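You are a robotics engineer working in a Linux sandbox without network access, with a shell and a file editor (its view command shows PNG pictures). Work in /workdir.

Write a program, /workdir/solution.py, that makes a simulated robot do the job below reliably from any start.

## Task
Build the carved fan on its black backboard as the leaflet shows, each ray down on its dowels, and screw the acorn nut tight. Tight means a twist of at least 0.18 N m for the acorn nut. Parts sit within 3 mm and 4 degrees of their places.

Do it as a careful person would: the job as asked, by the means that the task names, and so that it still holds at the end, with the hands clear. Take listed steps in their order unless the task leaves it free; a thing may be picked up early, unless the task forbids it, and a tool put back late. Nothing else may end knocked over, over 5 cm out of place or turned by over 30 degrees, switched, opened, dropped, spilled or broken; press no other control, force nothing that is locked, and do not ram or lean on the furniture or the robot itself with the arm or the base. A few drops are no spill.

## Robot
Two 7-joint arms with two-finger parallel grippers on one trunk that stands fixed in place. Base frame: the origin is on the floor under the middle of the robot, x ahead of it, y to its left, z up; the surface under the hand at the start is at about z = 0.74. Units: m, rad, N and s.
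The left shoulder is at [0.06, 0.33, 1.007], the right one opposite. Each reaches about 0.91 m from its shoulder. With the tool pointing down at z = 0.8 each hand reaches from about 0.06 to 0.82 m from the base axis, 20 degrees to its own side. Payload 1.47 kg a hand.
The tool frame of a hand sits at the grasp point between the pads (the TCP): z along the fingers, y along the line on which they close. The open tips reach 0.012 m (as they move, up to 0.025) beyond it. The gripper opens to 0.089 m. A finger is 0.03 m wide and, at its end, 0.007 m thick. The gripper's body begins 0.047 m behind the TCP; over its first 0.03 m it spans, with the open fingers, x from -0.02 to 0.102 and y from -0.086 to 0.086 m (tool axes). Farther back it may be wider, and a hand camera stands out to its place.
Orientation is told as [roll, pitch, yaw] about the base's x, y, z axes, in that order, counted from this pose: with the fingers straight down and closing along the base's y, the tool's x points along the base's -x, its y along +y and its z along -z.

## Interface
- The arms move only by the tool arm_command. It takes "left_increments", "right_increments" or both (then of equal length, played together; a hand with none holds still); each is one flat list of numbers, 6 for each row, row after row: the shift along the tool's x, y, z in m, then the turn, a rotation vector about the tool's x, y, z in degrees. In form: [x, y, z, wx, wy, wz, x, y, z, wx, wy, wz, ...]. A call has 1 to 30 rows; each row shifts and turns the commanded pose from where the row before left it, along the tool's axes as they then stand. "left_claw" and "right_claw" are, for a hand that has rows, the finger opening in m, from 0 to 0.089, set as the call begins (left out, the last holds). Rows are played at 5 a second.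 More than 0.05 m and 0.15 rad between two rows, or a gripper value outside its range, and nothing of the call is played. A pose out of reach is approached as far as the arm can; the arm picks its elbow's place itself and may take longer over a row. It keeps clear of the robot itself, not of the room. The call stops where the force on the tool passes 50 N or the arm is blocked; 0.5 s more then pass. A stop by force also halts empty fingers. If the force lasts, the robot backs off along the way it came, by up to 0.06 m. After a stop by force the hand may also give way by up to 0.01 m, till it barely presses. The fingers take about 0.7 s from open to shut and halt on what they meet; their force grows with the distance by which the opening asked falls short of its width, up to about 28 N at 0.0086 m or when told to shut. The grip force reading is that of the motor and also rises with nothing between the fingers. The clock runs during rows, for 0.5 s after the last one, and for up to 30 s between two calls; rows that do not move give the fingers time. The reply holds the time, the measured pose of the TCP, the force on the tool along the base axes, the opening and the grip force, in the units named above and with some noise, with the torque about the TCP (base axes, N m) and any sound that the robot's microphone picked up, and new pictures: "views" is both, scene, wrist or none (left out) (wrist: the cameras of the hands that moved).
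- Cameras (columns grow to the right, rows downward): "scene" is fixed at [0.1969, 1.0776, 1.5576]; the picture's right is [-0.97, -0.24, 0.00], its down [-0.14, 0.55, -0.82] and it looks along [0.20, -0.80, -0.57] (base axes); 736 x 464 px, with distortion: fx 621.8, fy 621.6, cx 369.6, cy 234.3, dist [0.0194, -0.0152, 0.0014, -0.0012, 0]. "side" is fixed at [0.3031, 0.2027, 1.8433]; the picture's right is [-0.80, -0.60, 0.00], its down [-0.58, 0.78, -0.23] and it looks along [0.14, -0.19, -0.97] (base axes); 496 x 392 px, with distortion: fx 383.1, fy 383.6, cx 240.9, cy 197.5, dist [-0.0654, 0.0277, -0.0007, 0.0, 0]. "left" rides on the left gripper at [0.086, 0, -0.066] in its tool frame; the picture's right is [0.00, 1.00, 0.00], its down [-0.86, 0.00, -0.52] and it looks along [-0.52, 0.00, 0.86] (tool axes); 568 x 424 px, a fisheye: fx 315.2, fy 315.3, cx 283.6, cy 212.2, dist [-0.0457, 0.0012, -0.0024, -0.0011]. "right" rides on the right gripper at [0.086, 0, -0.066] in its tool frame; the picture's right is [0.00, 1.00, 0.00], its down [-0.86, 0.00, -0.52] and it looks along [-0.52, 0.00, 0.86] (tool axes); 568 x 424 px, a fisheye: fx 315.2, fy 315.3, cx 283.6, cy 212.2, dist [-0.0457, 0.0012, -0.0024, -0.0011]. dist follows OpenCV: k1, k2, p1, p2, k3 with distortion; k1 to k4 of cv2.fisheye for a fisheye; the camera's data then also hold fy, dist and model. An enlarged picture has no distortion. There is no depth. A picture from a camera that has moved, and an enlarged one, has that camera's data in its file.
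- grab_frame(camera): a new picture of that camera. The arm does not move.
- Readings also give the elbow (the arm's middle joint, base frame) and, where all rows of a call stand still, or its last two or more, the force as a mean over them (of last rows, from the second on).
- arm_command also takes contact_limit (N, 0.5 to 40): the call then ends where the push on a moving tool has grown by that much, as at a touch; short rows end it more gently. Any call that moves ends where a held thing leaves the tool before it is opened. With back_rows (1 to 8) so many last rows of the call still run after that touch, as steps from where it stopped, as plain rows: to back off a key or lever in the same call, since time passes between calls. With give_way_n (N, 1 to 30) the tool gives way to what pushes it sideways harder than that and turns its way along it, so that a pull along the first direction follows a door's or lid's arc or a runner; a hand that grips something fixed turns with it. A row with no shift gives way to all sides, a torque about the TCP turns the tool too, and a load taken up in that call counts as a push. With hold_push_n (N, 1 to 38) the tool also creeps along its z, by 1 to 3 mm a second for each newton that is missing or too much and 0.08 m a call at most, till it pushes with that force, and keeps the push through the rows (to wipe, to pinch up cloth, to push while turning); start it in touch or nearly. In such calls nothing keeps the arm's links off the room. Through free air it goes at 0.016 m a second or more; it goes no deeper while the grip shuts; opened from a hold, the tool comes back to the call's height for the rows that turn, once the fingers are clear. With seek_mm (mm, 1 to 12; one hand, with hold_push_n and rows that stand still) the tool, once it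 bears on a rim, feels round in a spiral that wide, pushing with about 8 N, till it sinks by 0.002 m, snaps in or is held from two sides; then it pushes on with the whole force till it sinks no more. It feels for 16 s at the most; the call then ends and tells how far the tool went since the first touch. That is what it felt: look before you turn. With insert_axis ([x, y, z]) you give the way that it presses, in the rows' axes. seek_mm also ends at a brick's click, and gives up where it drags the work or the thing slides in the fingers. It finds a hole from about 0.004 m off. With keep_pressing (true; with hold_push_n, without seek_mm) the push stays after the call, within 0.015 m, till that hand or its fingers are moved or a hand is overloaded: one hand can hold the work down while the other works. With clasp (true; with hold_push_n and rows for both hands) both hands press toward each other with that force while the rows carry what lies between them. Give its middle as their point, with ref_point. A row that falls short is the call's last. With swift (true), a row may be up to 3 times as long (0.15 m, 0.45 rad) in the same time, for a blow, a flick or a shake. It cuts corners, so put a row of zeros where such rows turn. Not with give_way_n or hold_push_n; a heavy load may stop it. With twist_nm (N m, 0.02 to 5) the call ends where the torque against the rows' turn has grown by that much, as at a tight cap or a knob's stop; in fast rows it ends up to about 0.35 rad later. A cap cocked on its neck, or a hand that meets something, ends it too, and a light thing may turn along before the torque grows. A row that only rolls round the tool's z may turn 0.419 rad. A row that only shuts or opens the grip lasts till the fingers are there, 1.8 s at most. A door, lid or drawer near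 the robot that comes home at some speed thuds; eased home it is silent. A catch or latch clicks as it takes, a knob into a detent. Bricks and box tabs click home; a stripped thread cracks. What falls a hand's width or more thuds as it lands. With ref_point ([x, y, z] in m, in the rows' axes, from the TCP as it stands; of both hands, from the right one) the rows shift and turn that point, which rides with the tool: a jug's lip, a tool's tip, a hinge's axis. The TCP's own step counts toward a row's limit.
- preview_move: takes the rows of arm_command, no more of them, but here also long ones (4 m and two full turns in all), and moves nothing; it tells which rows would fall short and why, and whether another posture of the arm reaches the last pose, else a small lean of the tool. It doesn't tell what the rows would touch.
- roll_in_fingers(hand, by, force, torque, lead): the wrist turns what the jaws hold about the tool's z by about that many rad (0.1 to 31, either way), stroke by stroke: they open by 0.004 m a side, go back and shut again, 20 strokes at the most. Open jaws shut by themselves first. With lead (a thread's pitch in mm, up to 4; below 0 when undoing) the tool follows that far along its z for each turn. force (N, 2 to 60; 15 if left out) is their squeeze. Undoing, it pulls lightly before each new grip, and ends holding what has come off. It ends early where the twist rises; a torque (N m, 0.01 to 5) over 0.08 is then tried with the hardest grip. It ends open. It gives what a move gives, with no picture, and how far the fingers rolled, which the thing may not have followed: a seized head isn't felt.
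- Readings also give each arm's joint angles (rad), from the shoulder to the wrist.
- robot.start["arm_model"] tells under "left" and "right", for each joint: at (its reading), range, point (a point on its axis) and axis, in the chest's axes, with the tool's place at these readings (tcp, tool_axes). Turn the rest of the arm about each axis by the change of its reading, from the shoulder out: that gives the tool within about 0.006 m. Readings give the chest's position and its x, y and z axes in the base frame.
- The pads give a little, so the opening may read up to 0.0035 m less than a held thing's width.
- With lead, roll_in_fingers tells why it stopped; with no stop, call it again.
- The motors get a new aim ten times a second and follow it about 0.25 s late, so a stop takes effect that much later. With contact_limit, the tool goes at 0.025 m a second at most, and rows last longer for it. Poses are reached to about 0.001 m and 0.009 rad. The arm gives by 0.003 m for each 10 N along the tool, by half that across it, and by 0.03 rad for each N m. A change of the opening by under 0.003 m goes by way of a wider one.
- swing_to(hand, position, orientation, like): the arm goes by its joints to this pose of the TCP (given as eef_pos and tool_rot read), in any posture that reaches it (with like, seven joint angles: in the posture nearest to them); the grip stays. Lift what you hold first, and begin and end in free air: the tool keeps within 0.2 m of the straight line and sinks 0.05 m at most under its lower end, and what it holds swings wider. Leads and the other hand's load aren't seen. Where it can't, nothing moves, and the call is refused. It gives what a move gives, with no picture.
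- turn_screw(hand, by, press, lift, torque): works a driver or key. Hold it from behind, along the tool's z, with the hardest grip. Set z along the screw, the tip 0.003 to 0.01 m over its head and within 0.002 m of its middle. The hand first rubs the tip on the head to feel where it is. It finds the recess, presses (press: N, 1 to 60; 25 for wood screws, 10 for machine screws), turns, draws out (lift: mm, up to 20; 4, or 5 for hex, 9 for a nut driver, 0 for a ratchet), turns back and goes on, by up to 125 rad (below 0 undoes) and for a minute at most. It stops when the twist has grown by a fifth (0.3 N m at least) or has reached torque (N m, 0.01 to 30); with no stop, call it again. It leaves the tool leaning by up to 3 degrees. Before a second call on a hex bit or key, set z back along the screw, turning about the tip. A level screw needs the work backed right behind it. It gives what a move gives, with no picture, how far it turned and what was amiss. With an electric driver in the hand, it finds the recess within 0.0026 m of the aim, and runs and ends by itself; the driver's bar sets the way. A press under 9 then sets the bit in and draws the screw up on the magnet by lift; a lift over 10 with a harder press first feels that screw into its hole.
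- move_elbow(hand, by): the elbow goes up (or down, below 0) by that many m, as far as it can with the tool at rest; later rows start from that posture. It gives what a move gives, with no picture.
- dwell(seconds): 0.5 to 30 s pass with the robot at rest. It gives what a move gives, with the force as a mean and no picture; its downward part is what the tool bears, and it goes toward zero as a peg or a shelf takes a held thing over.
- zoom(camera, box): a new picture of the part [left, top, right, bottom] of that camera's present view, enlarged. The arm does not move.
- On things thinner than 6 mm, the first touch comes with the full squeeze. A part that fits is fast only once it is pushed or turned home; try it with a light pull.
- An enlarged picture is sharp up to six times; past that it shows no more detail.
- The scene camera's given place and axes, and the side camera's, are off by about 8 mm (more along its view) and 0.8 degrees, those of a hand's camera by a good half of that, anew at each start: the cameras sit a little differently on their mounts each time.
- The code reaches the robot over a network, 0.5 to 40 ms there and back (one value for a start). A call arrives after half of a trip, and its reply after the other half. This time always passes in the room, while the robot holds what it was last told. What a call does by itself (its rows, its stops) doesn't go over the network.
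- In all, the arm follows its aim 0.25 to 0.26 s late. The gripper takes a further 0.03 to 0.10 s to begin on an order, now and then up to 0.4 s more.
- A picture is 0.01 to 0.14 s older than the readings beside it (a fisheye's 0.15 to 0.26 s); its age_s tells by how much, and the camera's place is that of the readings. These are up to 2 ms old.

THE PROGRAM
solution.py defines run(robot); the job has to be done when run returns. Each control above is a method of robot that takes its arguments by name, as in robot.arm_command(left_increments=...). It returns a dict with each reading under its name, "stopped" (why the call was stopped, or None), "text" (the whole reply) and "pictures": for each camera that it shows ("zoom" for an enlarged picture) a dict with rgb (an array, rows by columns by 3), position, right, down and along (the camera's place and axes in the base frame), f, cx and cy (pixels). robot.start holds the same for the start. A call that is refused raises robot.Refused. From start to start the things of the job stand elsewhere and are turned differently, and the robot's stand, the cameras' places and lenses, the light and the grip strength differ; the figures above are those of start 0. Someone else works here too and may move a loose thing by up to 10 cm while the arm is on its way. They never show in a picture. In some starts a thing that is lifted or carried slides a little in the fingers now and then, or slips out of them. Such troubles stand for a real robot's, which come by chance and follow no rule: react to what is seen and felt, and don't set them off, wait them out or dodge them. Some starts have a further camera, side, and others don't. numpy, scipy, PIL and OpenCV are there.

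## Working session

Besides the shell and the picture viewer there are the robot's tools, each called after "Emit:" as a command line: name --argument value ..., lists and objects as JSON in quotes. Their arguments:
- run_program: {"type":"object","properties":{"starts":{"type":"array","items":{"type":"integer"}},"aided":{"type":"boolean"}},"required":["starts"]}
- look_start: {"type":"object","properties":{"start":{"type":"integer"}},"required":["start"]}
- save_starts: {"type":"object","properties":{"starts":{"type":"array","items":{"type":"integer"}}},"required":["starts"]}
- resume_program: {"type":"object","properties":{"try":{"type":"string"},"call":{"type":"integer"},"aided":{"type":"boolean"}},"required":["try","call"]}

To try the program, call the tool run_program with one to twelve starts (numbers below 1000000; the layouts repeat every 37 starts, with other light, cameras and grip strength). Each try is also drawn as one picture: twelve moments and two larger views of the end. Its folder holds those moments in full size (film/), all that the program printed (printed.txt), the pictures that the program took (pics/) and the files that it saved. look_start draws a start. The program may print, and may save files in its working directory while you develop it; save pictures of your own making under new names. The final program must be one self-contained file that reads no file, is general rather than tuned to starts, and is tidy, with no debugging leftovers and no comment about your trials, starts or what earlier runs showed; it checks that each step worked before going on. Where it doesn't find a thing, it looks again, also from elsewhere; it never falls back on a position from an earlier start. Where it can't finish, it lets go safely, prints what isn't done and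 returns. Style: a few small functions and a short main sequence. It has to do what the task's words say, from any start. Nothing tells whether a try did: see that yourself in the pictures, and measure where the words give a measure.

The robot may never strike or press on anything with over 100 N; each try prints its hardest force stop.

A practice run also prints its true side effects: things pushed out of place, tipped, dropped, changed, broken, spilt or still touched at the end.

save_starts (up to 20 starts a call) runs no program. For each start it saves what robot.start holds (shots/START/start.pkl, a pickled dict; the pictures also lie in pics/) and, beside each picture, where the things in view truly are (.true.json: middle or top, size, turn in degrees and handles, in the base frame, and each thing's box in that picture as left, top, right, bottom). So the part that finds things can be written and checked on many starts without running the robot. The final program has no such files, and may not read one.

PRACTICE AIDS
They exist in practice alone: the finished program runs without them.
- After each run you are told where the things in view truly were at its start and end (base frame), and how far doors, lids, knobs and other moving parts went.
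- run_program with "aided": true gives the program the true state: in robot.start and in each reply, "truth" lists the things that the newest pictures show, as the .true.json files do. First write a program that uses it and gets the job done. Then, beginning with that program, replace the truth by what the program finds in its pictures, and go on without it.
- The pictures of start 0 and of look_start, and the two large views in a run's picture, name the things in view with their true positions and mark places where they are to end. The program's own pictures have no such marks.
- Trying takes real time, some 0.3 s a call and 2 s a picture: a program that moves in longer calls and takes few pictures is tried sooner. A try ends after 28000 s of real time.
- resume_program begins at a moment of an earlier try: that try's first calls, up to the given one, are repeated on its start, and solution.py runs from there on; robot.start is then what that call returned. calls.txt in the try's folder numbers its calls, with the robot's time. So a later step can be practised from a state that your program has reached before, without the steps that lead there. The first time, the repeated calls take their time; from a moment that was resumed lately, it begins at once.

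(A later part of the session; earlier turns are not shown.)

```bash
cd /workdir; cat src/a_geometry* src/b_vision.py
```

```text
"""Build the carved fan: thirteen rays on their dowels, the hub, then the acorn nut.

The hand cameras find everything by fitting the outlines of the known shapes to their pictures.
Poses are 4 x 4 matrices in metres. The frames of the board, the rays and the hub have their
origin at the fan's pivot, z up from the face that they meet on and x along the (middle) ray.
"""
import itertools
import time
from collections import Counter
from contextlib import suppress
from dataclasses import dataclass, replace

import cv2
import numpy as np
from scipy.optimize import linear_sum_assignment
from scipy.spatial.transform import Rotation

MM = 0.001
DEG = np.pi / 180
TABLE = 0.74


class Trouble(Exception):
    """A step that could not be done."""


# ---------------------------------------------------------------- geometry

def shift(x=0.0, y=0.0, z=0.0):
    pose = np.eye(4)
    pose[:3, 3] = x, y, z
    return pose


def turn(x=0.0, y=0.0, z=0.0):
    pose = np.eye(4)
    pose[:3, :3] = cv2.Rodrigues(np.array([x, y, z], float))[0]
    return pose


def inverse(pose):
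    return np.linalg.inv(pose)


def apply(pose, points):
    return np.asarray(points) @ pose[:3, :3].T + pose[:3, 3]


def rotation_vector(pose):
    return Rotation.from_matrix(pose[:3, :3]).as_rotvec()


def heading(vector):
    return np.arctan2(vector[1], vector[0])


def norm(vectors):
    return np.linalg.norm(vectors, axis=-1)


def lifted(pose, height):
    return shift(z=height) @ pose


def nudged(pose, change, centre):
    """The pose, shifted and turned along its own axes about one of its points."""
    return pose @ shift(*(centre + change[:3])) @ turn(*change[3:6]) @ shift(*-centre)


def ring(radius, z, x=0.0, y=0.0, corners=24):
    angle = np.arange(corners) * 2 * np.pi / corners
    return np.c_[x + radius * np.cos(angle), y + radius * np.sin(angle), np.full(corners, z)]


def slab(outline, bottom, top, rounding):
    """The corners of a convex plate with a rounded upper edge; outline(inset) gives its plan."""
    layers = [(0.9, bottom), (0, bottom + 0.9), (0, top - rounding), (0.3 * rounding, top - 0.3 * rounding),
              (rounding, top)]
    return np.vstack([np.insert(outline(inset), 2, z, axis=1) for inset, z in layers])


def half_round(length, half_width, back):
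    def outline(inset):
        angle = np.linspace(-90, 90, 49) * DEG
        arc = np.c_[(length - inset) * np.cos(angle), (half_width - inset) * np.sin(angle)]
        return np.vstack([arc, [[inset - back, half_width - inset], [inset - back, inset - half_width]]])
    return outline


def petal(end, half_width, slope):
    def outline(inset):
        angle = np.linspace(-90, 90, 9) * DEG
        half, root = half_width - inset, 36 + inset
        arc = np.c_[end - half_width + half * np.cos(angle), half * np.sin(angle)]
        side = np.array([[half_width / slope, half], [root, root * slope - inset]])
        return np.vstack([arc, side, side[::-1] * [1, -1]])
    return outline


def peg(x, y, top, length):
    return np.vstack([ring(1.8, top, x, y), ring(3, top - 1.35, x, y), ring(3, top - length, x, y)])


# ---------------------------------------------------------------- the kit (sizes in mm)

@dataclass(eq=False)
class Kind:
    name: str
    solid: np.ndarray            # corners of its convex body
    holes: np.ndarray            # middles of the holes' upper rims
    grips: np.ndarray            # where along x the fingers may take it, the best place first
    width: float                 # between the fingers there
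    level: float = 0.0           # of its underside above the board, once in place

    def __post_init__(self):
        self.solid, self.grips = self.solid * MM, np.array(self.grips) * MM
        self.holes = np.reshape(self.holes, (-1, 3)) * MM
        self.width, self.level = self.width * MM, self.level * MM
        self.centre = (self.solid.min(0) + self.solid.max(0)) / 2
        self.height = self.solid[:, 2].max()
        self.marks = self.holes if len(self.holes) else np.zeros((1, 3))


def lower_ray(name, end):
    grips = [x for x in (126, 134, 118, 142, 150) if x < end - 12]
    return Kind(name, slab(petal(end, 14, 0.122), 0, 14, 1.6), [[70, 0, 13.85], [end - 22, 0, 12]], grips, 28)


def upper_ray(name, end):
    grips = [x for x in (117, 124, 110, 132, 140) if x < end - 11]
    return Kind(name, slab(petal(end, 17.1, 0.1494), 0, 14, 1.6), [[64, 0, 13.7], [end / 2 + 26, 0, 12]], grips, 34, 14)


SHORTEST, SHORT = lower_ray("shortest walnut ray", 150), lower_ray("short walnut ray", 164)
LONG, LONGEST = lower_ray("long walnut ray", 178), lower_ray("longest walnut ray", 192)
SHORT_LIME, LONG_LIME = upper_ray("short lime ray", 136), upper_ray("long lime ray", 164)
CHERRY = upper_ray("middle cherry ray", 150)
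HUB = Kind("hub", slab(half_round(49, 49, 5), 0, 13, 2),
           [[6, -23, 13], [6, 23, 13], [20, 0, 13]], [22], 54, 28)
NUT_PROFILE = [(12.75, 0), (13.65, 11.3), (13.75, 18.2), (12.45, 22.4), (9.3, 27.3), (4.8, 30.8), (1, 32.5)]
NUT = Kind("acorn nut", np.vstack([ring(*level) for level in NUT_PROFILE]), [], [0], 27.6, 41)
PLATES = [SHORTEST, SHORT, LONG, LONGEST, SHORT_LIME, CHERRY, LONG_LIME, HUB]
HOLE_RADIUS = 3.5 * MM
STUD, STUD_TOP = 20 * MM, 47.7 * MM
THREAD_PITCH = 1.0               # mm
BOARD_THICKNESS = 20 * MM
BOARD_PLATE = slab(half_round(202.7, 157.7, 19.8), -20, 0, 2.5) * MM
BOARD_CENTRE = np.array([80, 0, 0]) * MM
BOSS = slab(half_round(32, 32, 5), 0, 27, 1) * MM


@dataclass(eq=False)
class Slot:
    kind: Kind
    angle: float = 0.0
    filled: bool = False

    def __post_init__(self):
        self.pose = turn(z=self.angle * DEG) @ shift(STUD * (self.kind is NUT), 0, self.kind.level)

    def pegs(self):
        """The dowels that stand in this place, as convex bodies in the board's frame."""
        if self.kind is NUT:
            return [peg(STUD / MM, 0, STUD_TOP / MM, 7) * MM]
        tops = (9, 9) if self.kind is HUB else (9, 11.5)
        return [apply(self.pose, peg(*hole[:2] / MM, top, 7) * MM) for hole, top in zip(self.kind.holes, tops)]

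    def offset(self, board, pose):
        """How far a part at some pose is beside this place, and how far above it."""
        off = apply(inverse(board @ self.pose) @ pose, self.kind.marks) - self.kind.marks
        return norm(off[:, :2]).max(), off[:, 2].max()


def leaflet():
    """The places to fill, step by step."""
    def mirrored(*pairs):
        return [Slot(kind, side * angle) for kind, angle in pairs for side in (1, -1)]
    return [mirrored((SHORTEST, 78), (SHORT, 52)),
            mirrored((LONG, 26)) + [Slot(LONGEST)],
            mirrored((SHORT_LIME, 65), (CHERRY, 39), (LONG_LIME, 13)),
            [Slot(HUB)],
            [Slot(NUT)]]


# ---------------------------------------------------------------- pictures

def tip_depth(opening):
    """How far the fingertips reach beyond the tool point."""
    return np.interp(opening, [0.03, 0.045, 0.055, 0.07, 0.089], [0.025, 0.024, 0.022, 0.0187, 0.0125])


def finger_bodies(opening):
    """Convex bodies round the fingers and their links, in the tool's frame."""
    half, tip = opening / 2, tip_depth(opening)
    pad = itertools.product((-0.0155, 0.0155), (half - 0.0003, half + 0.009), (tip + 0.0005, tip - 0.04))
    link = [*itertools.product((-0.016, 0.016), (half + 0.002, half + 0.013), [tip - 0.012]),
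            *itertools.product((-0.021, 0.021), (half + 0.002, half + 0.026), [tip - 0.036]),
            *itertools.product((-0.021, 0.021), (0.012, half + 0.042), [-0.047])]
    return [np.array(body) * [1, side, 1] for body in (list(pad), link) for side in (1, -1)]


class View:
    """A picture of a hand camera, free of distortion."""

    def __init__(self, picture, arm):
        self.arm, self.opening = arm, arm.opening
        self.rgb, self.f = picture["rgb"], picture["f"]
        self.centre = np.array([picture["cx"], picture["cy"] - 0.4])
        self.stated = camera_pose(picture)
        self.tool = self.stated @ inverse(arm.stated_mount)
        self.blind = np.zeros(self.rgb.shape[:2], np.uint8)
        if "dist" in picture:
            self.straighten(picture)
        self.rgb = self.rgb.astype(np.float32)
        for body in finger_bodies(self.opening):
            self.paint(self.blind, apply(inverse(arm.mount), body), 1)
        self.blind[:2], self.blind[-2:], self.blind[:, :2], self.blind[:, -2:] = 1, 1, 1, 1

    def straighten(self, picture):
        lens = np.array([[self.f, 0, picture["cx"]], [0, picture["fy"], picture["cy"]], [0, 0, 1]])
        size = int(2.9 * self.f), int(1.8 * self.f)
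        self.centre = np.array(size) / 2
        maps = cv2.fisheye.initUndistortRectifyMap(lens, np.array(picture["dist"]), np.eye(3), self.matrix(),
                                                   size, cv2.CV_32FC1)
        self.blind = cv2.remap(self.blind, *maps, cv2.INTER_NEAREST, borderValue=1)
        self.blind[np.hypot(maps[0] - picture["cx"], maps[1] - picture["cy"]) > 0.95 * self.f] = 1
        self.rgb = cv2.remap(self.rgb, *maps, cv2.INTER_CUBIC)

    @property
    def pose(self):
        return self.tool @ self.arm.mount

    def matrix(self):
        return np.array([[self.f, 0, self.centre[0]], [0, self.f, self.centre[1]], [0, 0, 1]])

    def pixels(self, seen):
        """Pixels of points that are given in the camera's frame."""
        return seen[..., :2] / np.maximum(seen[..., 2:], 0.01) * self.f + self.centre

    def paint(self, canvas, seen, value):
        hull = cv2.convexHull(np.round(self.pixels(seen)).astype(np.int32))
        cv2.fillConvexPoly(canvas, hull, float(value))

    def plan(self, corner, size, pixel, z):
        """The picture laid onto a level plane: its colours, and where they can be trusted."""
        grid = np.array([[pixel, 0, corner[0]], [0, pixel, corner[1]], [0, 0, z], [0, 0, 1]])
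        warp = self.matrix() @ inverse(self.pose)[:3] @ grid
        rgb = cv2.warpPerspective(self.rgb, warp, size, flags=cv2.WARP_INVERSE_MAP | cv2.INTER_LINEAR)
        blind = cv2.warpPerspective(self.blind, warp, size, flags=cv2.WARP_INVERSE_MAP | cv2.INTER_NEAREST,
                                    borderValue=1)
        columns, rows = np.meshgrid(np.arange(size[0]), np.arange(size[1]))
        ahead = warp[2, 0] * columns + warp[2, 1] * rows + warp[2, 2] > 0.02
        return rgb, (blind == 0) & ahead


def camera_pose(picture):
    pose = shift(*picture["position"])
    pose[:3, :3] = Rotation.from_matrix(np.c_[picture["right"], picture["down"], picture["along"]]).as_matrix()
    return pose


def disc(size):
    return cv2.getStructuringElement(cv2.MORPH_ELLIPSE, (size, size))


def sample(image, pixels, outside=0):
    """The image's values at a table of pixels."""
    pixels = np.atleast_3d(pixels).astype(np.float32)
    mode = cv2.INTER_LINEAR if image.ndim == 3 else cv2.INTER_NEAREST
    return cv2.remap(image, pixels[..., 0], pixels[..., 1], mode, borderValue=outside)


# ---------------------------------------------------------------- fitting outlines to pictures

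@dataclass
class Edge:
    """A closed outline of a model: that of a convex body, or the rim of a hole."""
    corners: np.ndarray
    contrast: int = 0            # 1: lighter inside, -1: darker inside, 0: either
    weight: float = 1.0
    spacing: float = 2 * MM      # of the places where it is sought
    span: float = 1.0            # how far from its place it may be sought
    hole: bool = False
    cover: float = 0.0           # it is hidden by bodies that stand higher than this
    floor: float = -1.0          # below this height the body goes on and shows no edge


@dataclass
class Fit:
    change: np.ndarray
    outline: float               # share of the visible outlines that the pictures bear out
    holes: float                 # the same for the holes' rims
    count: int                   # places where an edge was found
    pose: np.ndarray = None

    @property
    def merit(self):
        return self.outline + self.holes

    @property
    def good(self):
        return self.outline > 0.5 and self.holes > 0.5 and self.count > 25


def part_edges(kind, pose=np.eye(4), weight=1.0):
    top = apply(pose, kind.solid)[:, 2].max()
    rims = [Edge(apply(pose, ring(HOLE_RADIUS, z, x, y)), -1, weight, 0.9 * MM, 4 * MM, True, top)
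            for x, y, z in kind.holes]
    spacing = (1 if kind is NUT else 2) * MM
    return [Edge(apply(pose, kind.solid), 0, weight, spacing, cover=top)] + rims


def board_edges(slots):
    """The board's outline, the dowels that are still bare and the parts that are on it."""
    edges = [Edge(BOARD_PLATE, -1, 0.5, 5 * MM), Edge(BOSS, 1, 0.6, span=3 * MM, cover=BOSS[:, 2].max())]
    for slot in slots:
        if slot.filled:
            edges += part_edges(slot.kind, slot.pose, 0.4)[:1]
        else:
            on_boss = slot.kind in (HUB, NUT)
            edges += [Edge(body, 1 - on_boss, 1 - 0.4 * on_boss, 1.2 * MM, 3 * MM,
                           cover=body[:, 2].max(), floor=body[:, 2].min() + MM) for body in slot.pegs()]
    return edges


def outline_points(edge, view, to_camera):
    """Model points along an edge's silhouette, and the silhouette's outward normals in the picture."""
    seen = apply(to_camera, edge.corners)
    pixels = view.pixels(seen)
    hull = cv2.convexHull(pixels.astype(np.float32), returnPoints=False).ravel()
    hull = np.r_[hull, hull[0]]
    sides = np.diff(pixels[hull], axis=0)
    lengths = norm(sides) + 1e-9
    ends = np.r_[0, np.cumsum(lengths)]
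    step = max(1.5, edge.spacing * view.f / norm(seen.mean(0)), ends[-1] / 400)
    along = np.arange(step / 2, ends[-1], step)
    side = np.searchsorted(ends, along) - 1
    share = (along - ends[side]) / lengths[side]
    near, far = seen[hull[side], 2], seen[hull[side + 1], 2]
    share = (share * near / (share * near + (1 - share) * far))[:, None]
    points = edge.corners[hull[side]] * (1 - share) + edge.corners[hull[side + 1]] * share
    return points, np.c_[sides[side, 1], -sides[side, 0]] / lengths[side, None]


def visible_points(edges, view, to_camera, span, hidden_by):
    """One row for each place where an edge should show: point, normal, contrast, weight, hole."""
    heights = np.zeros_like(view.blind)
    for edge in sorted((edge for edge in edges if not edge.hole), key=lambda edge: edge.cover):
        view.paint(heights, apply(to_camera, edge.corners), edge.cover / MM)
    for body in hidden_by:
        view.paint(heights, apply(inverse(view.pose), body), 255)
    heights = cv2.dilate(np.maximum(heights, 255 * view.blind), np.ones((5, 5)))
    rows = []
    for edge in edges:
        if edge.span >= span:
            points, normals = outline_points(edge, view, to_camera)
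            marks = np.tile([edge.contrast, edge.weight, edge.hole, edge.cover], (len(points), 1))
            rows.append(np.c_[points, normals, marks][points[:, 2] > edge.floor])
    rows = np.vstack(rows)
    seen = apply(to_camera, rows[:, :3])
    shown = sample(heights, view.pixels(seen)[None], 255)[0] <= rows[:, 8] / MM + 1
    return rows[shown & (seen[:, 2] > 0.03), :8]


def nearest_edges(view, pixels, normals, contrast, spans):
    """How far along each normal the best edge lies (in pixels), and whether there is one."""
    reach = np.ceil(spans.max()) + 2
    offsets = np.arange(-reach, reach + 0.1, 0.5)
    lines = pixels[:, None] + offsets[:, None] * normals[:, None]
    aside = normals[:, None, ::-1] * [0.7, -0.7]
    colours = (sample(view.rgb, lines + aside) + sample(view.rgb, lines - aside)) / 2
    slope, offsets = colours[:, 2:] - colours[:, :-2], offsets[1:-1]
    strength = norm(slope) / np.sqrt(3)
    strength[contrast[:, None] * slope.sum(2) > 0] = 0
    strength[sample(view.blind, lines[:, 1:-1], 1) > 0] = 0
    relative = strength / np.sqrt(colours[:, 1:-1].mean(2) + 10)
    peak = (strength >= np.roll(strength, 1, 1)) & (strength >= np.roll(strength, -1, 1))
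    distance = abs(offsets) / spans[:, None]
    merit = np.sqrt(relative) * np.exp(-0.7 * distance ** 2) * peak * (distance <= 1) * (relative > 0.3)
    best, each = merit.argmax(1), np.arange(len(pixels))
    crest = np.clip(strength - 0.6 * strength[each, best, None], 0, None)
    crest *= abs(offsets - offsets[best, None]) < 1.6
    return crest @ offsets / (crest.sum(1) + 1e-9), merit[each, best] > 0


def match_edges(edges, view, to_camera, span, hidden_by):
    """The visible model points, each with its edge in the picture and the size of a pixel there."""
    rows = visible_points(edges, view, to_camera, span, hidden_by)
    if len(rows) == 0:
        return rows, np.zeros((0, 2)), np.zeros(0), np.zeros(0, bool)
    seen = apply(to_camera, rows[:, :3])
    pixels, pixel = view.pixels(seen), seen[:, 2] / view.f
    offsets, found = nearest_edges(view, pixels, rows[:, 3:5], rows[:, 5], np.maximum(span / pixel, 1.6))
    return rows, pixels + offsets[:, None] * rows[:, 3:5], pixel, found


def fit_edges(edges, views, to_camera, spread, spans, hidden_by=()):
    """The change that lays a model best on the pictures' edges.

    to_camera(change, view) places the model, spread is the likely size of each entry of the
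    change and spans (mm) are the ever smaller distances over which edges are sought.
    """
    change, spread = np.zeros(len(spread)), np.asarray(spread, float)
    for span in np.array(spans) * MM:
        matches = [match_edges(edges, view, to_camera(change, view), span, hidden_by) for view in views]
        rows, _, pixel, found = (np.concatenate(column) for column in zip(*matches))

        def misses(trial):
            return np.concatenate([((view.pixels(apply(to_camera(trial, view), row[:, :3])) - goal)
                                    * row[:, 3:5]).sum(1) * size
                                   for view, (row, goal, size, _) in zip(views, matches)])

        noise = np.maximum(span / 4, 0.4 * pixel)
        slopes = np.array([misses(change + 1e-5 * axis) for axis in np.eye(len(change))])
        slopes = (slopes - misses(change)).T / 1e-5 * spread
        for _ in range(4):
            miss = misses(change)
            weights = found * rows[:, 6] / (noise ** 2 + miss ** 2) / 6
            normal = slopes.T @ (slopes * weights[:, None]) + np.eye(len(change))
            change = change - spread * np.linalg.solve(normal, slopes.T @ (weights * miss) + change / spread)
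    hit, hole = found & (abs(misses(change)) < np.maximum(0.5 * MM, pixel)), rows[:, 7] > 0
    shares = [hit[chosen].mean() if chosen.sum() > 8 else default for chosen, default in ((~hole, 0), (hole, 1))]
    return Fit(change, *shares, int(hit.sum()))


def fit_pose(edges, views, pose, centre, spread, spans, hidden_by=()):
    """A model's pose in the room, refined from a guess; spread holds three mm and three degrees."""
    def to_camera(change, view):
        return inverse(view.pose) @ nudged(pose, change, centre)
    fit = fit_edges(edges, views, to_camera, np.multiply(spread, [MM] * 3 + [DEG] * 3), spans, hidden_by)
    fit.pose = nudged(pose, fit.change, centre)
    return fit


def find_board(views):
    """The rough pose of the dark half-round that shows best in any of the pictures."""
    pixel, half, best = 4 * MM, 36, (0.0, None)
    rim = half_round(0.203, 0.158, 0.02)
    for view in views:
        corner = view.pose[:2, 3] - 0.6
        rgb, seen = view.plan(corner, (300, 300), pixel, TABLE + BOARD_THICKNESS)
        if not seen.any():
            continue
        light = np.log(rgb.mean(2) + 10)
        dark = np.clip((np.percentile(light[seen], 80) - light - 0.65) / 0.3, -1, 1) * seen
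        for angle in np.arange(0, 360, 5) * DEG:
            pose = turn(z=angle) @ shift(*-BOARD_CENTRE)
            pattern = np.zeros((2 * half + 21, 2 * half + 21), np.float32)
            for inset, value in ((-0.014, -1), (-0.002, 0), (0.002, 1), (0.012, 0.15)):
                corners = apply(pose, np.insert(rim(inset), 2, 0, axis=1))[:, :2] / pixel + half + 10
                cv2.fillConvexPoly(pattern, np.round(corners).astype(np.int32), value)
            score = cv2.filter2D(dark.astype(np.float32), -1, pattern / abs(pattern).sum(),
                                 borderType=cv2.BORDER_CONSTANT)
            _, peak, _, place = cv2.minMaxLoc(score)
            if peak > best[0]:
                best = peak, shift(*(corner + np.array(place) * pixel), TABLE + BOARD_THICKNESS) @ pose
    return best
```

```bash
cd /workdir; cat src/b_vision2.py src/c_arm.py src/d_bench.py
```

```text
@dataclass(eq=False)
class Part:
    kind: Kind
    pose: np.ndarray
    merit: float = 0.0           # how well it was seen

    @property
    def place(self):
        return apply(self.pose, self.kind.centre)

    @property
    def body(self):
        return apply(self.pose, self.kind.solid)


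def peaks(image, least, apart):
    """Where an image has local maxima, the highest first."""
    rows, columns = np.nonzero((image > least) & (image == cv2.dilate(image, np.ones((apart, apart)))))
    return np.c_[columns, rows][np.argsort(-image[rows, columns])]


def rim_probes(kind):
    """Places just inside and just outside a part's plan."""
    corners = cv2.convexHull(kind.solid[:, :2].astype(np.float32))[:, 0]
    corners = np.vstack([corners, corners[0]])
    ends = np.r_[0, np.cumsum(norm(np.diff(corners, axis=0)))]
    x, y = (np.interp(np.arange(40) / 40 * ends[-1], ends, column) for column in corners.T)
    outward = np.c_[np.roll(y, -1) - np.roll(y, 1), np.roll(x, 1) - np.roll(x, -1), 0 * x]
    return np.c_[x, y, 0 * x] + np.multiply.outer([-3 * MM, 7 * MM], outward / norm(outward)[:, None])


def plate_guesses(rgb, seen):
    """Rays and hubs that pairs of holes suggest in a plan of 1 mm a pixel."""
    light = cv2.GaussianBlur(np.log(rgb.mean(2) + 20), None, 1.3)
    around = cv2.erode(light, cv2.circle(np.zeros((11, 11), np.uint8), (5, 5), 5, 1))
    spots = np.insert(peaks(cv2.blur(around - light, (3, 3)) * seen, 0.02, 7)[:80] * MM, 2, 0, axis=1)
    colours, guesses = np.log(cv2.blur(rgb, (3, 3)) + 10), []
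    for kind in PLATES:
        (first, second), probes = kind.holes[:2] * [1, 1, 0], rim_probes(kind)
        misfit = abs(norm(spots[:, None] - spots) - norm(second - first))
        for a, b in zip(*np.nonzero(misfit < 0.03 * norm(second - first) + 3.5 * MM)):
            angle = heading(spots[b] - spots[a]) - heading(second - first)
            pose = shift(*(spots[a] + spots[b]) / 2) @ turn(z=angle) @ shift(*-(first + second) / 2)
            inside, outside = sample(colours, apply(pose, probes)[..., :2] / MM)
            wood = np.median(inside, 0)
            merit = (norm(inside - wood) < 0.5).mean() * np.minimum(norm(outside - wood) / 0.2, 1).mean()
            if merit > 0.35 and wood[0] > wood[2] + 0.05:
                guesses.append(Part(kind, pose, merit - 20 * misfit[a, b]))
    return sorted(guesses, key=lambda part: -part.merit)[:50]


def nut_guesses(rgb, seen):
    """Nuts that round red spots suggest in such a plan."""
    red = cv2.GaussianBlur(np.log((rgb[..., 0] + 5) / (rgb[..., 1] + 5)), None, 2.0)
    inside = cv2.erode(red, disc(15))
    ring_kernel = cv2.circle(np.zeros((53, 53), np.float32), (26, 26), 25, 1)
    contrast = cv2.blur(inside, (7, 7)) - cv2.filter2D(red, -1, ring_kernel / ring_kernel.sum())
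    return [Part(NUT, shift(*spot * MM)) for spot in peaks(contrast * seen, 0.15, 21)[:8]]


def fit_part(part, views, spread=(6, 6, 5, 10, 6, 8), spans=(6, 4, 2.5, 1.5, 1, 0.6)):
    return fit_pose(part_edges(part.kind), views, part.pose, part.kind.centre, spread, spans)


def postures(part):
    """The ways in which a part may rest: flat, tipped by an edge under it or, for the nut, on its side."""
    if part.kind is NUT:
        lying = [turn(z=angle * DEG) @ turn(y=88 * DEG) for angle in range(0, 360, 20)]
        return [part] + [Part(NUT, shift(*part.place) @ way @ shift(*-NUT.centre)) for way in [np.eye(4)] + lying]
    tips = [np.r_[0, 0, 0, roll * DEG, 0, 0] for roll in (0, 22, -22)]
    return [Part(part.kind, nudged(part.pose, tip, part.kind.holes[0])) for tip in tips]


def best_posture(part, views, enough=2.0, **options):
    """The fit of that posture which the pictures bear out best."""
    fits = []
    for posture in postures(part):
        fits.append(fit_part(posture, views, **options))
        if not 0.9 < fits[0].merit < enough:
            break
    return max(fits, key=lambda fit: fit.merit)


def overlap(first, second):
    plans = [cv2.convexHull((part.body[:, :2] / MM).astype(np.float32)) for part in (first, second)]
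    return cv2.intersectConvexConvex(*plans)[0] > 0.3 * min(map(cv2.contourArea, plans))


def distinct(parts):
    """The parts, without those that lie where a likelier one does."""
    kept = []
    for part in sorted(parts, key=lambda part: 0.5 * (part.kind is NUT) - part.merit):
        if not any(overlap(part, other) for other in kept):
            kept.append(part)
    return kept


def find_parts(view, middle, kinds, expected, heights):
    """The parts of some kinds that a picture shows round a point, at about some heights over the table."""
    corner, guesses, found = middle[:2] - 0.25, list(expected), []
    for height in heights:
        rgb, seen = view.plan(corner, (500, 500), MM, TABLE + height + 0.014)
        guesses += [Part(guess.kind, shift(*corner, TABLE + height) @ guess.pose)
                    for guess in plate_guesses(rgb, seen) + nut_guesses(rgb, seen) if guess.kind in kinds]
    for guess in guesses:
        if not any(other.merit > 1.85 and overlap(guess, other) for other in found):
            fit = best_posture(guess, [view], 1.85, spans=(6, 4, 2.5, 1.5, 1))
            if fit.good and fit.merit > (1.85 if guess.kind is NUT else 1.4):
                found.append(Part(guess.kind, fit.pose, fit.merit))
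    return distinct(found)


# ---------------------------------------------------------------- the arms

FINGERS_DOWN = turn(y=np.pi)
WRIST_REACH = 0.636              # from the shoulder to the wrist, with the elbow still a little bent
CARRY_HEIGHT = TABLE + 0.12
OPEN = 0.089
SETTLING = 0.4                   # seconds till a picture shows the arm at rest


class Arm:
    """One arm with its gripper and camera. It keeps track of the pose that it was last told."""

    def __init__(self, robot, side):
        self.robot, self.side, self.reading = robot, side, robot.start
        self.outward = 1 if side == "left" else -1
        chest = np.eye(4)
        chest[:3, :3], chest[:3, 3] = np.transpose(robot.start["chest axes"]), robot.start["chest position"]
        self.shoulder = apply(chest, robot.start["arm_model"][side]["point"][1])
        self.aim = self.pose
        self.load = None             # the part in the fingers, with its pose in the tool's frame
        self.lens = robot.start["pictures"][side]
        self.mount = self.stated_mount = inverse(self.pose) @ camera_pose(self.lens)

    def read(self, name):
        return self.reading[f"{self.side}_{name}"]

    @property
    def pose(self):
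        pose = shift(*self.read("eef_pos"))
        pose[:3, :3] = Rotation.from_euler("xyz", self.read("tool_rot")).as_matrix()
        return pose @ FINGERS_DOWN

    @property
    def opening(self):
        return self.read("width")

    @property
    def joints(self):
        return self.read("joint angles")

    @property
    def holding(self):
        return self.load is not None and abs(self.opening - self.load.kind.width) < 4 * MM

    def load_bodies(self):
        return [apply(self.pose, self.load.body)] if self.load else []

    def posed(self, point, lean, swivel):
        """A tool pose. It leans (outward, leftward) and swivels as seen from the shoulder;
        at a swivel of pi the camera is on the far side, at 0 the last joint meets its stop."""
        bearing = turn(z=heading(point - self.shoulder))
        return shift(*point) @ bearing @ turn(lean[1], -lean[0], 0) @ turn(z=swivel) @ FINGERS_DOWN

    def stance(self, pose):
        """The lean and the swivel of a tool pose."""
        local = turn(z=-heading(pose[:3, 3] - self.shoulder)) @ pose
        lean = local[:2, 2] / np.sinc(np.arccos(np.clip(-local[2, 2], -1, 1)) / np.pi)
        upright = turn(-lean[1], lean[0], 0) @ local
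        return lean, heading(-upright[:2, 0]) % (2 * np.pi)

    def strain(self, poses):
        """A cost for each tool pose, which grows toward the arm's limits and is infinite beyond them."""
        ahead, along, reach = poses[..., :3, 0], poses[..., :3, 2], poses[..., :3, 3] - self.shoulder
        flange = reach - 0.247 * along
        stretch = np.hypot((flange * along).sum(-1), norm(np.cross(flange, along)) - 0.076)
        facing = ahead[..., :2] + along[..., :2] * ahead[..., 2:] / (1.0001 - along[..., 2:])
        distance = norm(reach[..., :2])
        twist = np.arccos(np.clip((facing * reach[..., :2]).sum(-1) / distance, -1, 1)) / DEG
        sideways = np.cross(reach, along)[..., 2] / distance
        cost = (np.maximum(stretch - 0.61, 0) * 40 + np.maximum(0.27 - stretch, 0) * 10
                + np.maximum(twist - 100, 0) / 40 + sideways ** 2)
        within = (0.18 < stretch) & (stretch < WRIST_REACH) & (distance > 0.22)
        return np.where(within & (twist < 145) & (along[..., 2] < -np.cos(54 * DEG)), cost, np.inf)

    def column_strain(self, poses):
        """The same for tool poses that are reached from above."""
        return np.maximum(self.strain(poses), self.strain(lifted(poses, 0.08)))

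    def play(self, path, opening=None, **options):
        """Run through tool poses, one a row. Tells why the call stopped, if it did."""
        for first in range(0, len(path), 30):
            poses = [self.aim] + path[first:first + 30]
            steps = [inverse(a) @ b for a, b in zip(poses, poses[1:])]
            rows = np.concatenate([np.r_[step[:3, 3], rotation_vector(step) / DEG] for step in steps])
            options[f"{self.side}_increments"] = rows.tolist()
            if opening is not None:
                options[f"{self.side}_claw"] = float(opening)
            self.reading = self.robot.arm_command(**options)
            self.aim = self.pose if self.reading["stopped"] else poses[-1]
            if self.reading["stopped"]:
                return self.reading["stopped"]
        return None

    def glide(self, goals, step, **options):
        """Go in straight lines from where the tool really is, by so many metres a row."""
        self.aim = self.pose
        ends = [self.aim, *goals]
        return self.play([pose for a, b in zip(ends, ends[1:]) for pose in line(a, b, step, b is goals[-1])], **options)

    def rise(self):
        self.play(line(self.aim, raised(self.aim), 0.02) if self.aim[2, 3] < CARRY_HEIGHT - MM else [])

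    def travel(self, goal, **options):
        """Go up, across and down, turning the hand the way round that its last joint allows."""
        lean, swivel = self.stance(self.aim)
        joint = np.pi + self.outward * self.joints[6]
        swivel += 2 * np.pi * np.round((joint - swivel) / (2 * np.pi))
        first = np.r_[raised(self.aim)[:3, 3], lean, swivel]
        last = np.r_[raised(goal)[:3, 3], *self.stance(goal)]

        def at(share):
            state = first + share * (last - first)
            return self.posed(state[:3], state[3:5], state[5])

        probes = [at(share) for share in np.linspace(0, 1, 21)]
        rows = 20 * max(norm(rotation_vector(inverse(a) @ b)) for a, b in zip(probes, probes[1:])) / 0.14
        rows = max(rows, norm(last[:3] - first[:3]) / 0.045)
        path = line(self.aim, at(0), 0.02) + [at(share) for share in shares(rows, True)]
        stopped = self.play(path + line(at(1), goal, 0.015, True), **options)
        if not stopped and gap(self.pose, goal) > 8 * MM:
            log("short of", self.side, goal[:3, 3], self.pose[:3, 3], gap(self.pose, goal), self.joints)  #D
            self.aim = self.pose
            return "the arm fell short"
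        return stopped

    def squeeze(self, opening):
        self.play([self.aim], opening)

    def roll(self, by, twist):
        """Screw what stands between the fingers down by so many rad. Tells whether the twist was reached."""
        self.reading = self.robot.roll_in_fingers(hand=self.side, by=by, lead=THREAD_PITCH, torque=twist)
        self.aim = self.pose
        return "torque asked" in (self.reading["stopped"] or "")

    def look(self):
        time.sleep(SETTLING)
        return View(self.robot.grab_frame(camera=self.side)["pictures"][self.side], self)

    def zoom(self, points):
        """An enlarged picture round some points of the room."""
        seen = apply(inverse(self.pose @ self.mount), points)
        off_axis = np.arctan2(norm(seen[:, :2]), seen[:, 2])
        pixels = seen[:, :2] * (self.lens["f"] * off_axis / (norm(seen[:, :2]) + 1e-9))[:, None]
        limit = np.array(self.lens["rgb"].shape[1::-1]) * [0.36, 0.45]
        low, high = np.clip(pixels.min(0) - 12, -limit, limit - 60), np.clip(pixels.max(0) + 12, 60 - limit, limit)
        box = np.r_[low, high] + [self.lens["cx"], self.lens["cy"]] * 2
        time.sleep(SETTLING)
        return View(self.robot.zoom(camera=self.side, box=box.round().tolist())["pictures"]["zoom"], self)

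    def viewpoint(self, target, distance, swivel=np.pi, slant=0.0):
        """The easiest tool pose from which the camera sees a point clear of the fingers,
        at about this swivel and this slant from straight above; None if there is none."""
        sight = self.mount[:3, :3] @ [0, -np.sin(12 * DEG), np.cos(12 * DEG)]
        options = []
        for change, outward, aside in itertools.product((0, -30, 30, -60, 60), range(-20, 51, 10), (-15, 0, 15)):
            pose = self.posed(target, np.array([outward, aside]) * DEG, swivel + change * DEG)
            pose = pose @ shift(*-(self.mount[:3, 3] + distance * sight))
            seen_at = np.arccos(-pose[2, :3] @ sight)
            if pose[2, 3] > CARRY_HEIGHT - 0.01:
                cost = abs(seen_at - slant) / DEG / 10 + abs(change) / 30 + np.hypot(outward, aside) / 60
                options.append((cost + self.strain(pose), pose))
        cost, pose = min(options, key=lambda option: option[0], default=(np.inf, None))
        return pose if cost < np.inf else None

    def park(self):
        """Wait on the arm's own side, well above the work."""
        point = self.shoulder + [0.31, 0.13 * self.outward, 0.0]
        if norm(self.aim[:3, 3] - point) > 0.02:
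            self.travel(self.posed(point, (0, 0), np.clip(self.stance(self.aim)[1], 120 * DEG, 240 * DEG)))

    def unwind(self):
        """Swing back to the plain posture if the elbow has wandered toward the joints' stops."""
        if abs(self.joints[2]) > 0.75 and not self.load:
            self.park()
            like = [-self.outward * heading(self.pose[:3, 3] - self.shoulder), self.joints[1], 0, self.joints[3],
                    0, self.joints[5], self.outward * (self.stance(self.pose)[1] - np.pi)]
            with suppress(self.robot.Refused):
                self.reading = self.robot.swing_to(hand=self.side, position=self.read("eef_pos"),
                                                   orientation=self.read("tool_rot"), like=np.array(like).tolist())
            self.aim = self.pose


def shares(rows, ease):
    """How much of a way is done after each row; eased, the last rows grow short."""
    rows = max(1, int(np.ceil(rows)))
    return [row / rows for row in range(1, rows)] + [1 - rest / rows for rest in (0.4, 0.1) if ease] + [1.0]


def line(first, last, step, ease=False):
    """The poses on the straight way between two, at most so many metres apart."""
    way, rotation = last[:3, 3] - first[:3, 3], rotation_vector(inverse(first) @ last)
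    rows = max(norm(way) / step, norm(rotation) / min(0.14, 10 * step))
    return [shift(*way * share) @ first @ turn(*rotation * share) for share in shares(rows, ease) if rows > 1e-3]


def raised(pose):
    return lifted(pose, max(CARRY_HEIGHT - pose[2, 3], 0))


def gap(first, last):
    """How far two poses are apart; a turn counts as the way that it makes at 5 cm."""
    return norm(first[:3, 3] - last[:3, 3]) + 0.05 * norm(rotation_vector(inverse(first) @ last))


# ---------------------------------------------------------------- finding things

MAP_CORNER, MAP_SIZE, MAP_PIXEL = np.array([-0.1, -1.1]), (600, 1100), 2 * MM


class Bench:
    """What is known of the work: the board, its places and the parts that still lie about."""

    def __init__(self, robot):
        self.arms = [Arm(robot, side) for side in ("left", "right")]
        self.steps = leaflet()
        self.slots = [slot for step in self.steps for slot in step]
        self.ready = []              # the arms whose cameras are calibrated
        self.board, self.parts = None, []
        self.plain = np.zeros(MAP_SIZE[::-1], np.uint8)      # where the pictures show a bare surface
        self.seen_on_table = []
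        self.last_seen = None        # the place of the part in work

    @property
    def middle(self):
        return apply(self.board, BOARD_CENTRE)

    @property
    def boss(self):
        return apply(self.board, BOSS)

    def board_bodies(self):
        bodies = [BOARD_PLATE, BOSS]
        for slot in self.slots:
            bodies += [apply(slot.pose, slot.kind.solid)] if slot.filled else slot.pegs()
        return [apply(self.board, body) for body in bodies]

    def bodies(self, but):
        return self.board_bodies() + [part.body for part in self.parts if part is not but]

    def use(self, arm):
        for other in self.arms:
            if other is not arm:
                other.park()

    def nearest_arm(self, point):
        return min(self.ready or self.arms, key=lambda arm: norm(arm.shoulder - point))

    def watch(self, arm, point, distance, swivel=np.pi, slant=0.0):
        """Bring an arm's camera to bear on a point. Tells whether it can."""
        pose = arm.viewpoint(point, distance, swivel, slant)
        if pose is not None:
            self.use(arm)
            arm.rise()
            arm.unwind()
            arm.travel(pose, opening=None if arm.load else OPEN)
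        return pose is not None

    def overviews(self, points, swivel=np.pi):
        """Wide pictures of some points of the table, one after the other."""
        for point in points:
            arm = self.nearest_arm(point)
            if self.watch(arm, point, 0.3, swivel):
                yield point, arm.look()

    def locate_board(self):
        """Find the board roughly: in the first pictures, else from elsewhere."""
        points = [apply(turn(z=angle * DEG), [0.62, 0, TABLE]) for angle in (0, 30, -30, 60, -60)]
        first = [View(arm.lens, arm) for arm in self.arms]
        for views in itertools.chain([first], ([view] for _, view in self.overviews(points))):
            score, pose = find_board(views)
            if score > 0.45:
                self.board = pose
                return
        raise Trouble("the backboard was not found")

    def calibrate(self, arm):
        """Learn from pictures of the board how the camera really sits on the hand."""
        views = []
        for swivel, slant, aside in ((110, 25, 0), (180, 5, 0.09), (180, 40, 0), (180, 5, -0.09), (250, 25, 0)):
            point = self.middle + apply(turn(z=heading(self.middle - arm.shoulder)), [0, aside, 0])
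            if self.watch(arm, point, 0.21, swivel * DEG, slant * DEG):
                views.append(arm.zoom(apply(self.board, BOARD_PLATE)))
        if len(views) < 3:
            return False
        rough = self.board

        def placed(change):
            return nudged(rough, np.r_[change[6:9], 0, 0, change[9]], BOARD_CENTRE)

        def to_camera(change, view):
            return inverse(view.tool @ nudged(arm.stated_mount, change, np.zeros(3))) @ placed(change)

        fit = fit_edges(board_edges(self.slots), views, to_camera, [0.005] * 3 + [0.008] * 3 + [0.02, 0.02, 0.003, 0.1],
                        (30, 20, 12, 8, 5, 3, 3, 2, 1, 0.6))
        log("calibrated", arm.side, len(views), fit.change * 1000, fit.outline, fit.count)  #D
        if fit.good:
            arm.mount, self.board = nudged(arm.stated_mount, fit.change, np.zeros(3)), placed(fit.change)
        return fit.good

    def fit_board(self, view, hidden_by, guess=None, wide=False):
        """The board's pose from one picture. If the fit is good, its place on the table is kept."""
        spread, spans = (4, 4, 1, 0.2, 0.2, 2), (6, 4, 3, 2, 1, 0.6)
        if wide:
            spread, spans = (20, 20, 1, 0.2, 0.2, 6), (20, 12, 8, 5, 3, 3, 2, 1, 0.6)
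        fit = fit_pose(board_edges(self.slots), [view], self.board if guess is None else guess, BOARD_CENTRE,
                       spread, spans, hidden_by)
        if fit.good:
            self.board = shift(*fit.pose[:2, 3], self.board[2, 3]) @ turn(z=heading(fit.pose[:2, 0]))
        return fit

    def follow_board(self, arm):
        """Find the board anew from farther off, in case that it has moved."""
        for swivel, aside in ((180, 0), (140, 0.1), (220, -0.1)):
            if self.watch(arm, self.middle + [0, aside, 0], 0.28, swivel * DEG):
                view = arm.zoom(ring(0.22, *self.middle[[2, 0, 1]]))
                for guess in (self.board, find_board([view])[1]):
                    fit = self.fit_board(view, arm.load_bodies(), guess, wide=True)
                    log("  follow board %.2f %d" % (fit.outline, fit.count), fit.change * ([1000] * 3 + [1 / DEG] * 3))  #D
                    if fit.good:
                        return
        raise Trouble("the backboard was lost from sight")

    def note(self, view, middle, heights=(0.006,)):
        """Bring the list of loose parts up to date from a picture of the table round a point."""
        watched = [part for part in self.parts if norm(part.place[:2] - middle[:2]) < 0.02]
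        near = [part for part in self.parts if norm(part.place[:2] - middle[:2]) < 0.1]
        placed = [Part(slot.kind, self.board @ slot.pose) for slot in self.slots if slot.filled]
        found = find_parts(view, middle, [slot.kind for slot in self.slots if not slot.filled], near, heights)
        found = [part for part in found
                 if not any(overlap(part, other) and norm(part.place - other.place) < 0.015 for other in placed)]
        self.parts = distinct(found + [part for part in self.parts if part not in watched])
        self.seen_on_table += [part.body for part in found if part.merit > 1.8]
        rgb, seen = view.plan(MAP_CORNER, MAP_SIZE, MAP_PIXEL, TABLE)
        colours = cv2.GaussianBlur(np.log(rgb + 20), None, 1.0)
        around = cv2.circle(np.zeros_like(self.plain), np.int32((middle[:2] - MAP_CORNER) / MAP_PIXEL), 120, 1, -1)
        seen = cv2.erode(seen & around, np.ones((7, 7))) > 0
        self.plain[seen] = (cv2.morphologyEx(colours, cv2.MORPH_GRADIENT, np.ones((3, 3))).max(2) < 0.13)[seen]

    def missing(self):
        """The kinds of which fewer parts are known than are still needed."""
        needed = Counter(slot.kind for slot in self.slots if not slot.filled)
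        return list(needed - Counter(part.kind for part in self.parts))

    def lookouts(self, depths, sides):
        frame = shift(*self.middle[:2], TABLE) @ turn(z=heading(self.middle))
        return [apply(frame, [depth, side, 0]) for side in sides for depth in depths]

    def survey(self):
        """Find the board, calibrate each camera on it and look over the table on that arm's side."""
        self.locate_board()
        for arm in sorted(self.arms, key=lambda arm: norm(arm.shoulder - self.middle)):
            if norm(arm.shoulder - self.middle) < 0.9 and self.calibrate(arm):
                self.ready.append(arm)
        if not self.ready:
            raise Trouble("the backboard could not be made out closely")
        self.seen_on_table.append(apply(self.board, BOARD_PLATE))
        self.last_seen = self.middle
        side = self.ready[-1].outward
        points = self.lookouts((0.1, -0.1), [side * 0.45, side * 0.22])
        points += self.lookouts([-0.12], [0]) + self.lookouts((-0.1, 0.1), [-side * 0.22, -side * 0.45])
        for point, view in self.overviews(points):
            self.note(view, point)

    def search(self, kind, near):
        """Look for a part of some kind, first near a point and then farther off and from other sides."""
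        points = [np.r_[near[:2], TABLE]] + self.lookouts((-0.22, -0.05, 0.13), np.arange(-3, 4) * 0.21)
        points.sort(key=lambda point: norm(point - near))
        for swivel in (180, 120, 240):
            for point, view in self.overviews(points, swivel * DEG):
                self.note(view, point, (0.006, 0.028, 0.048) if norm(point - self.middle) < 0.3 else (0.006,))
                log("  search", kind.name, point, [(p.kind.name, p.place * 1000, round(p.merit, 2)) for p in self.parts if p.kind is kind])  #D
                if any(part.kind is kind for part in self.parts):
                    return
        raise Trouble(f"no {kind.name} was found")
```

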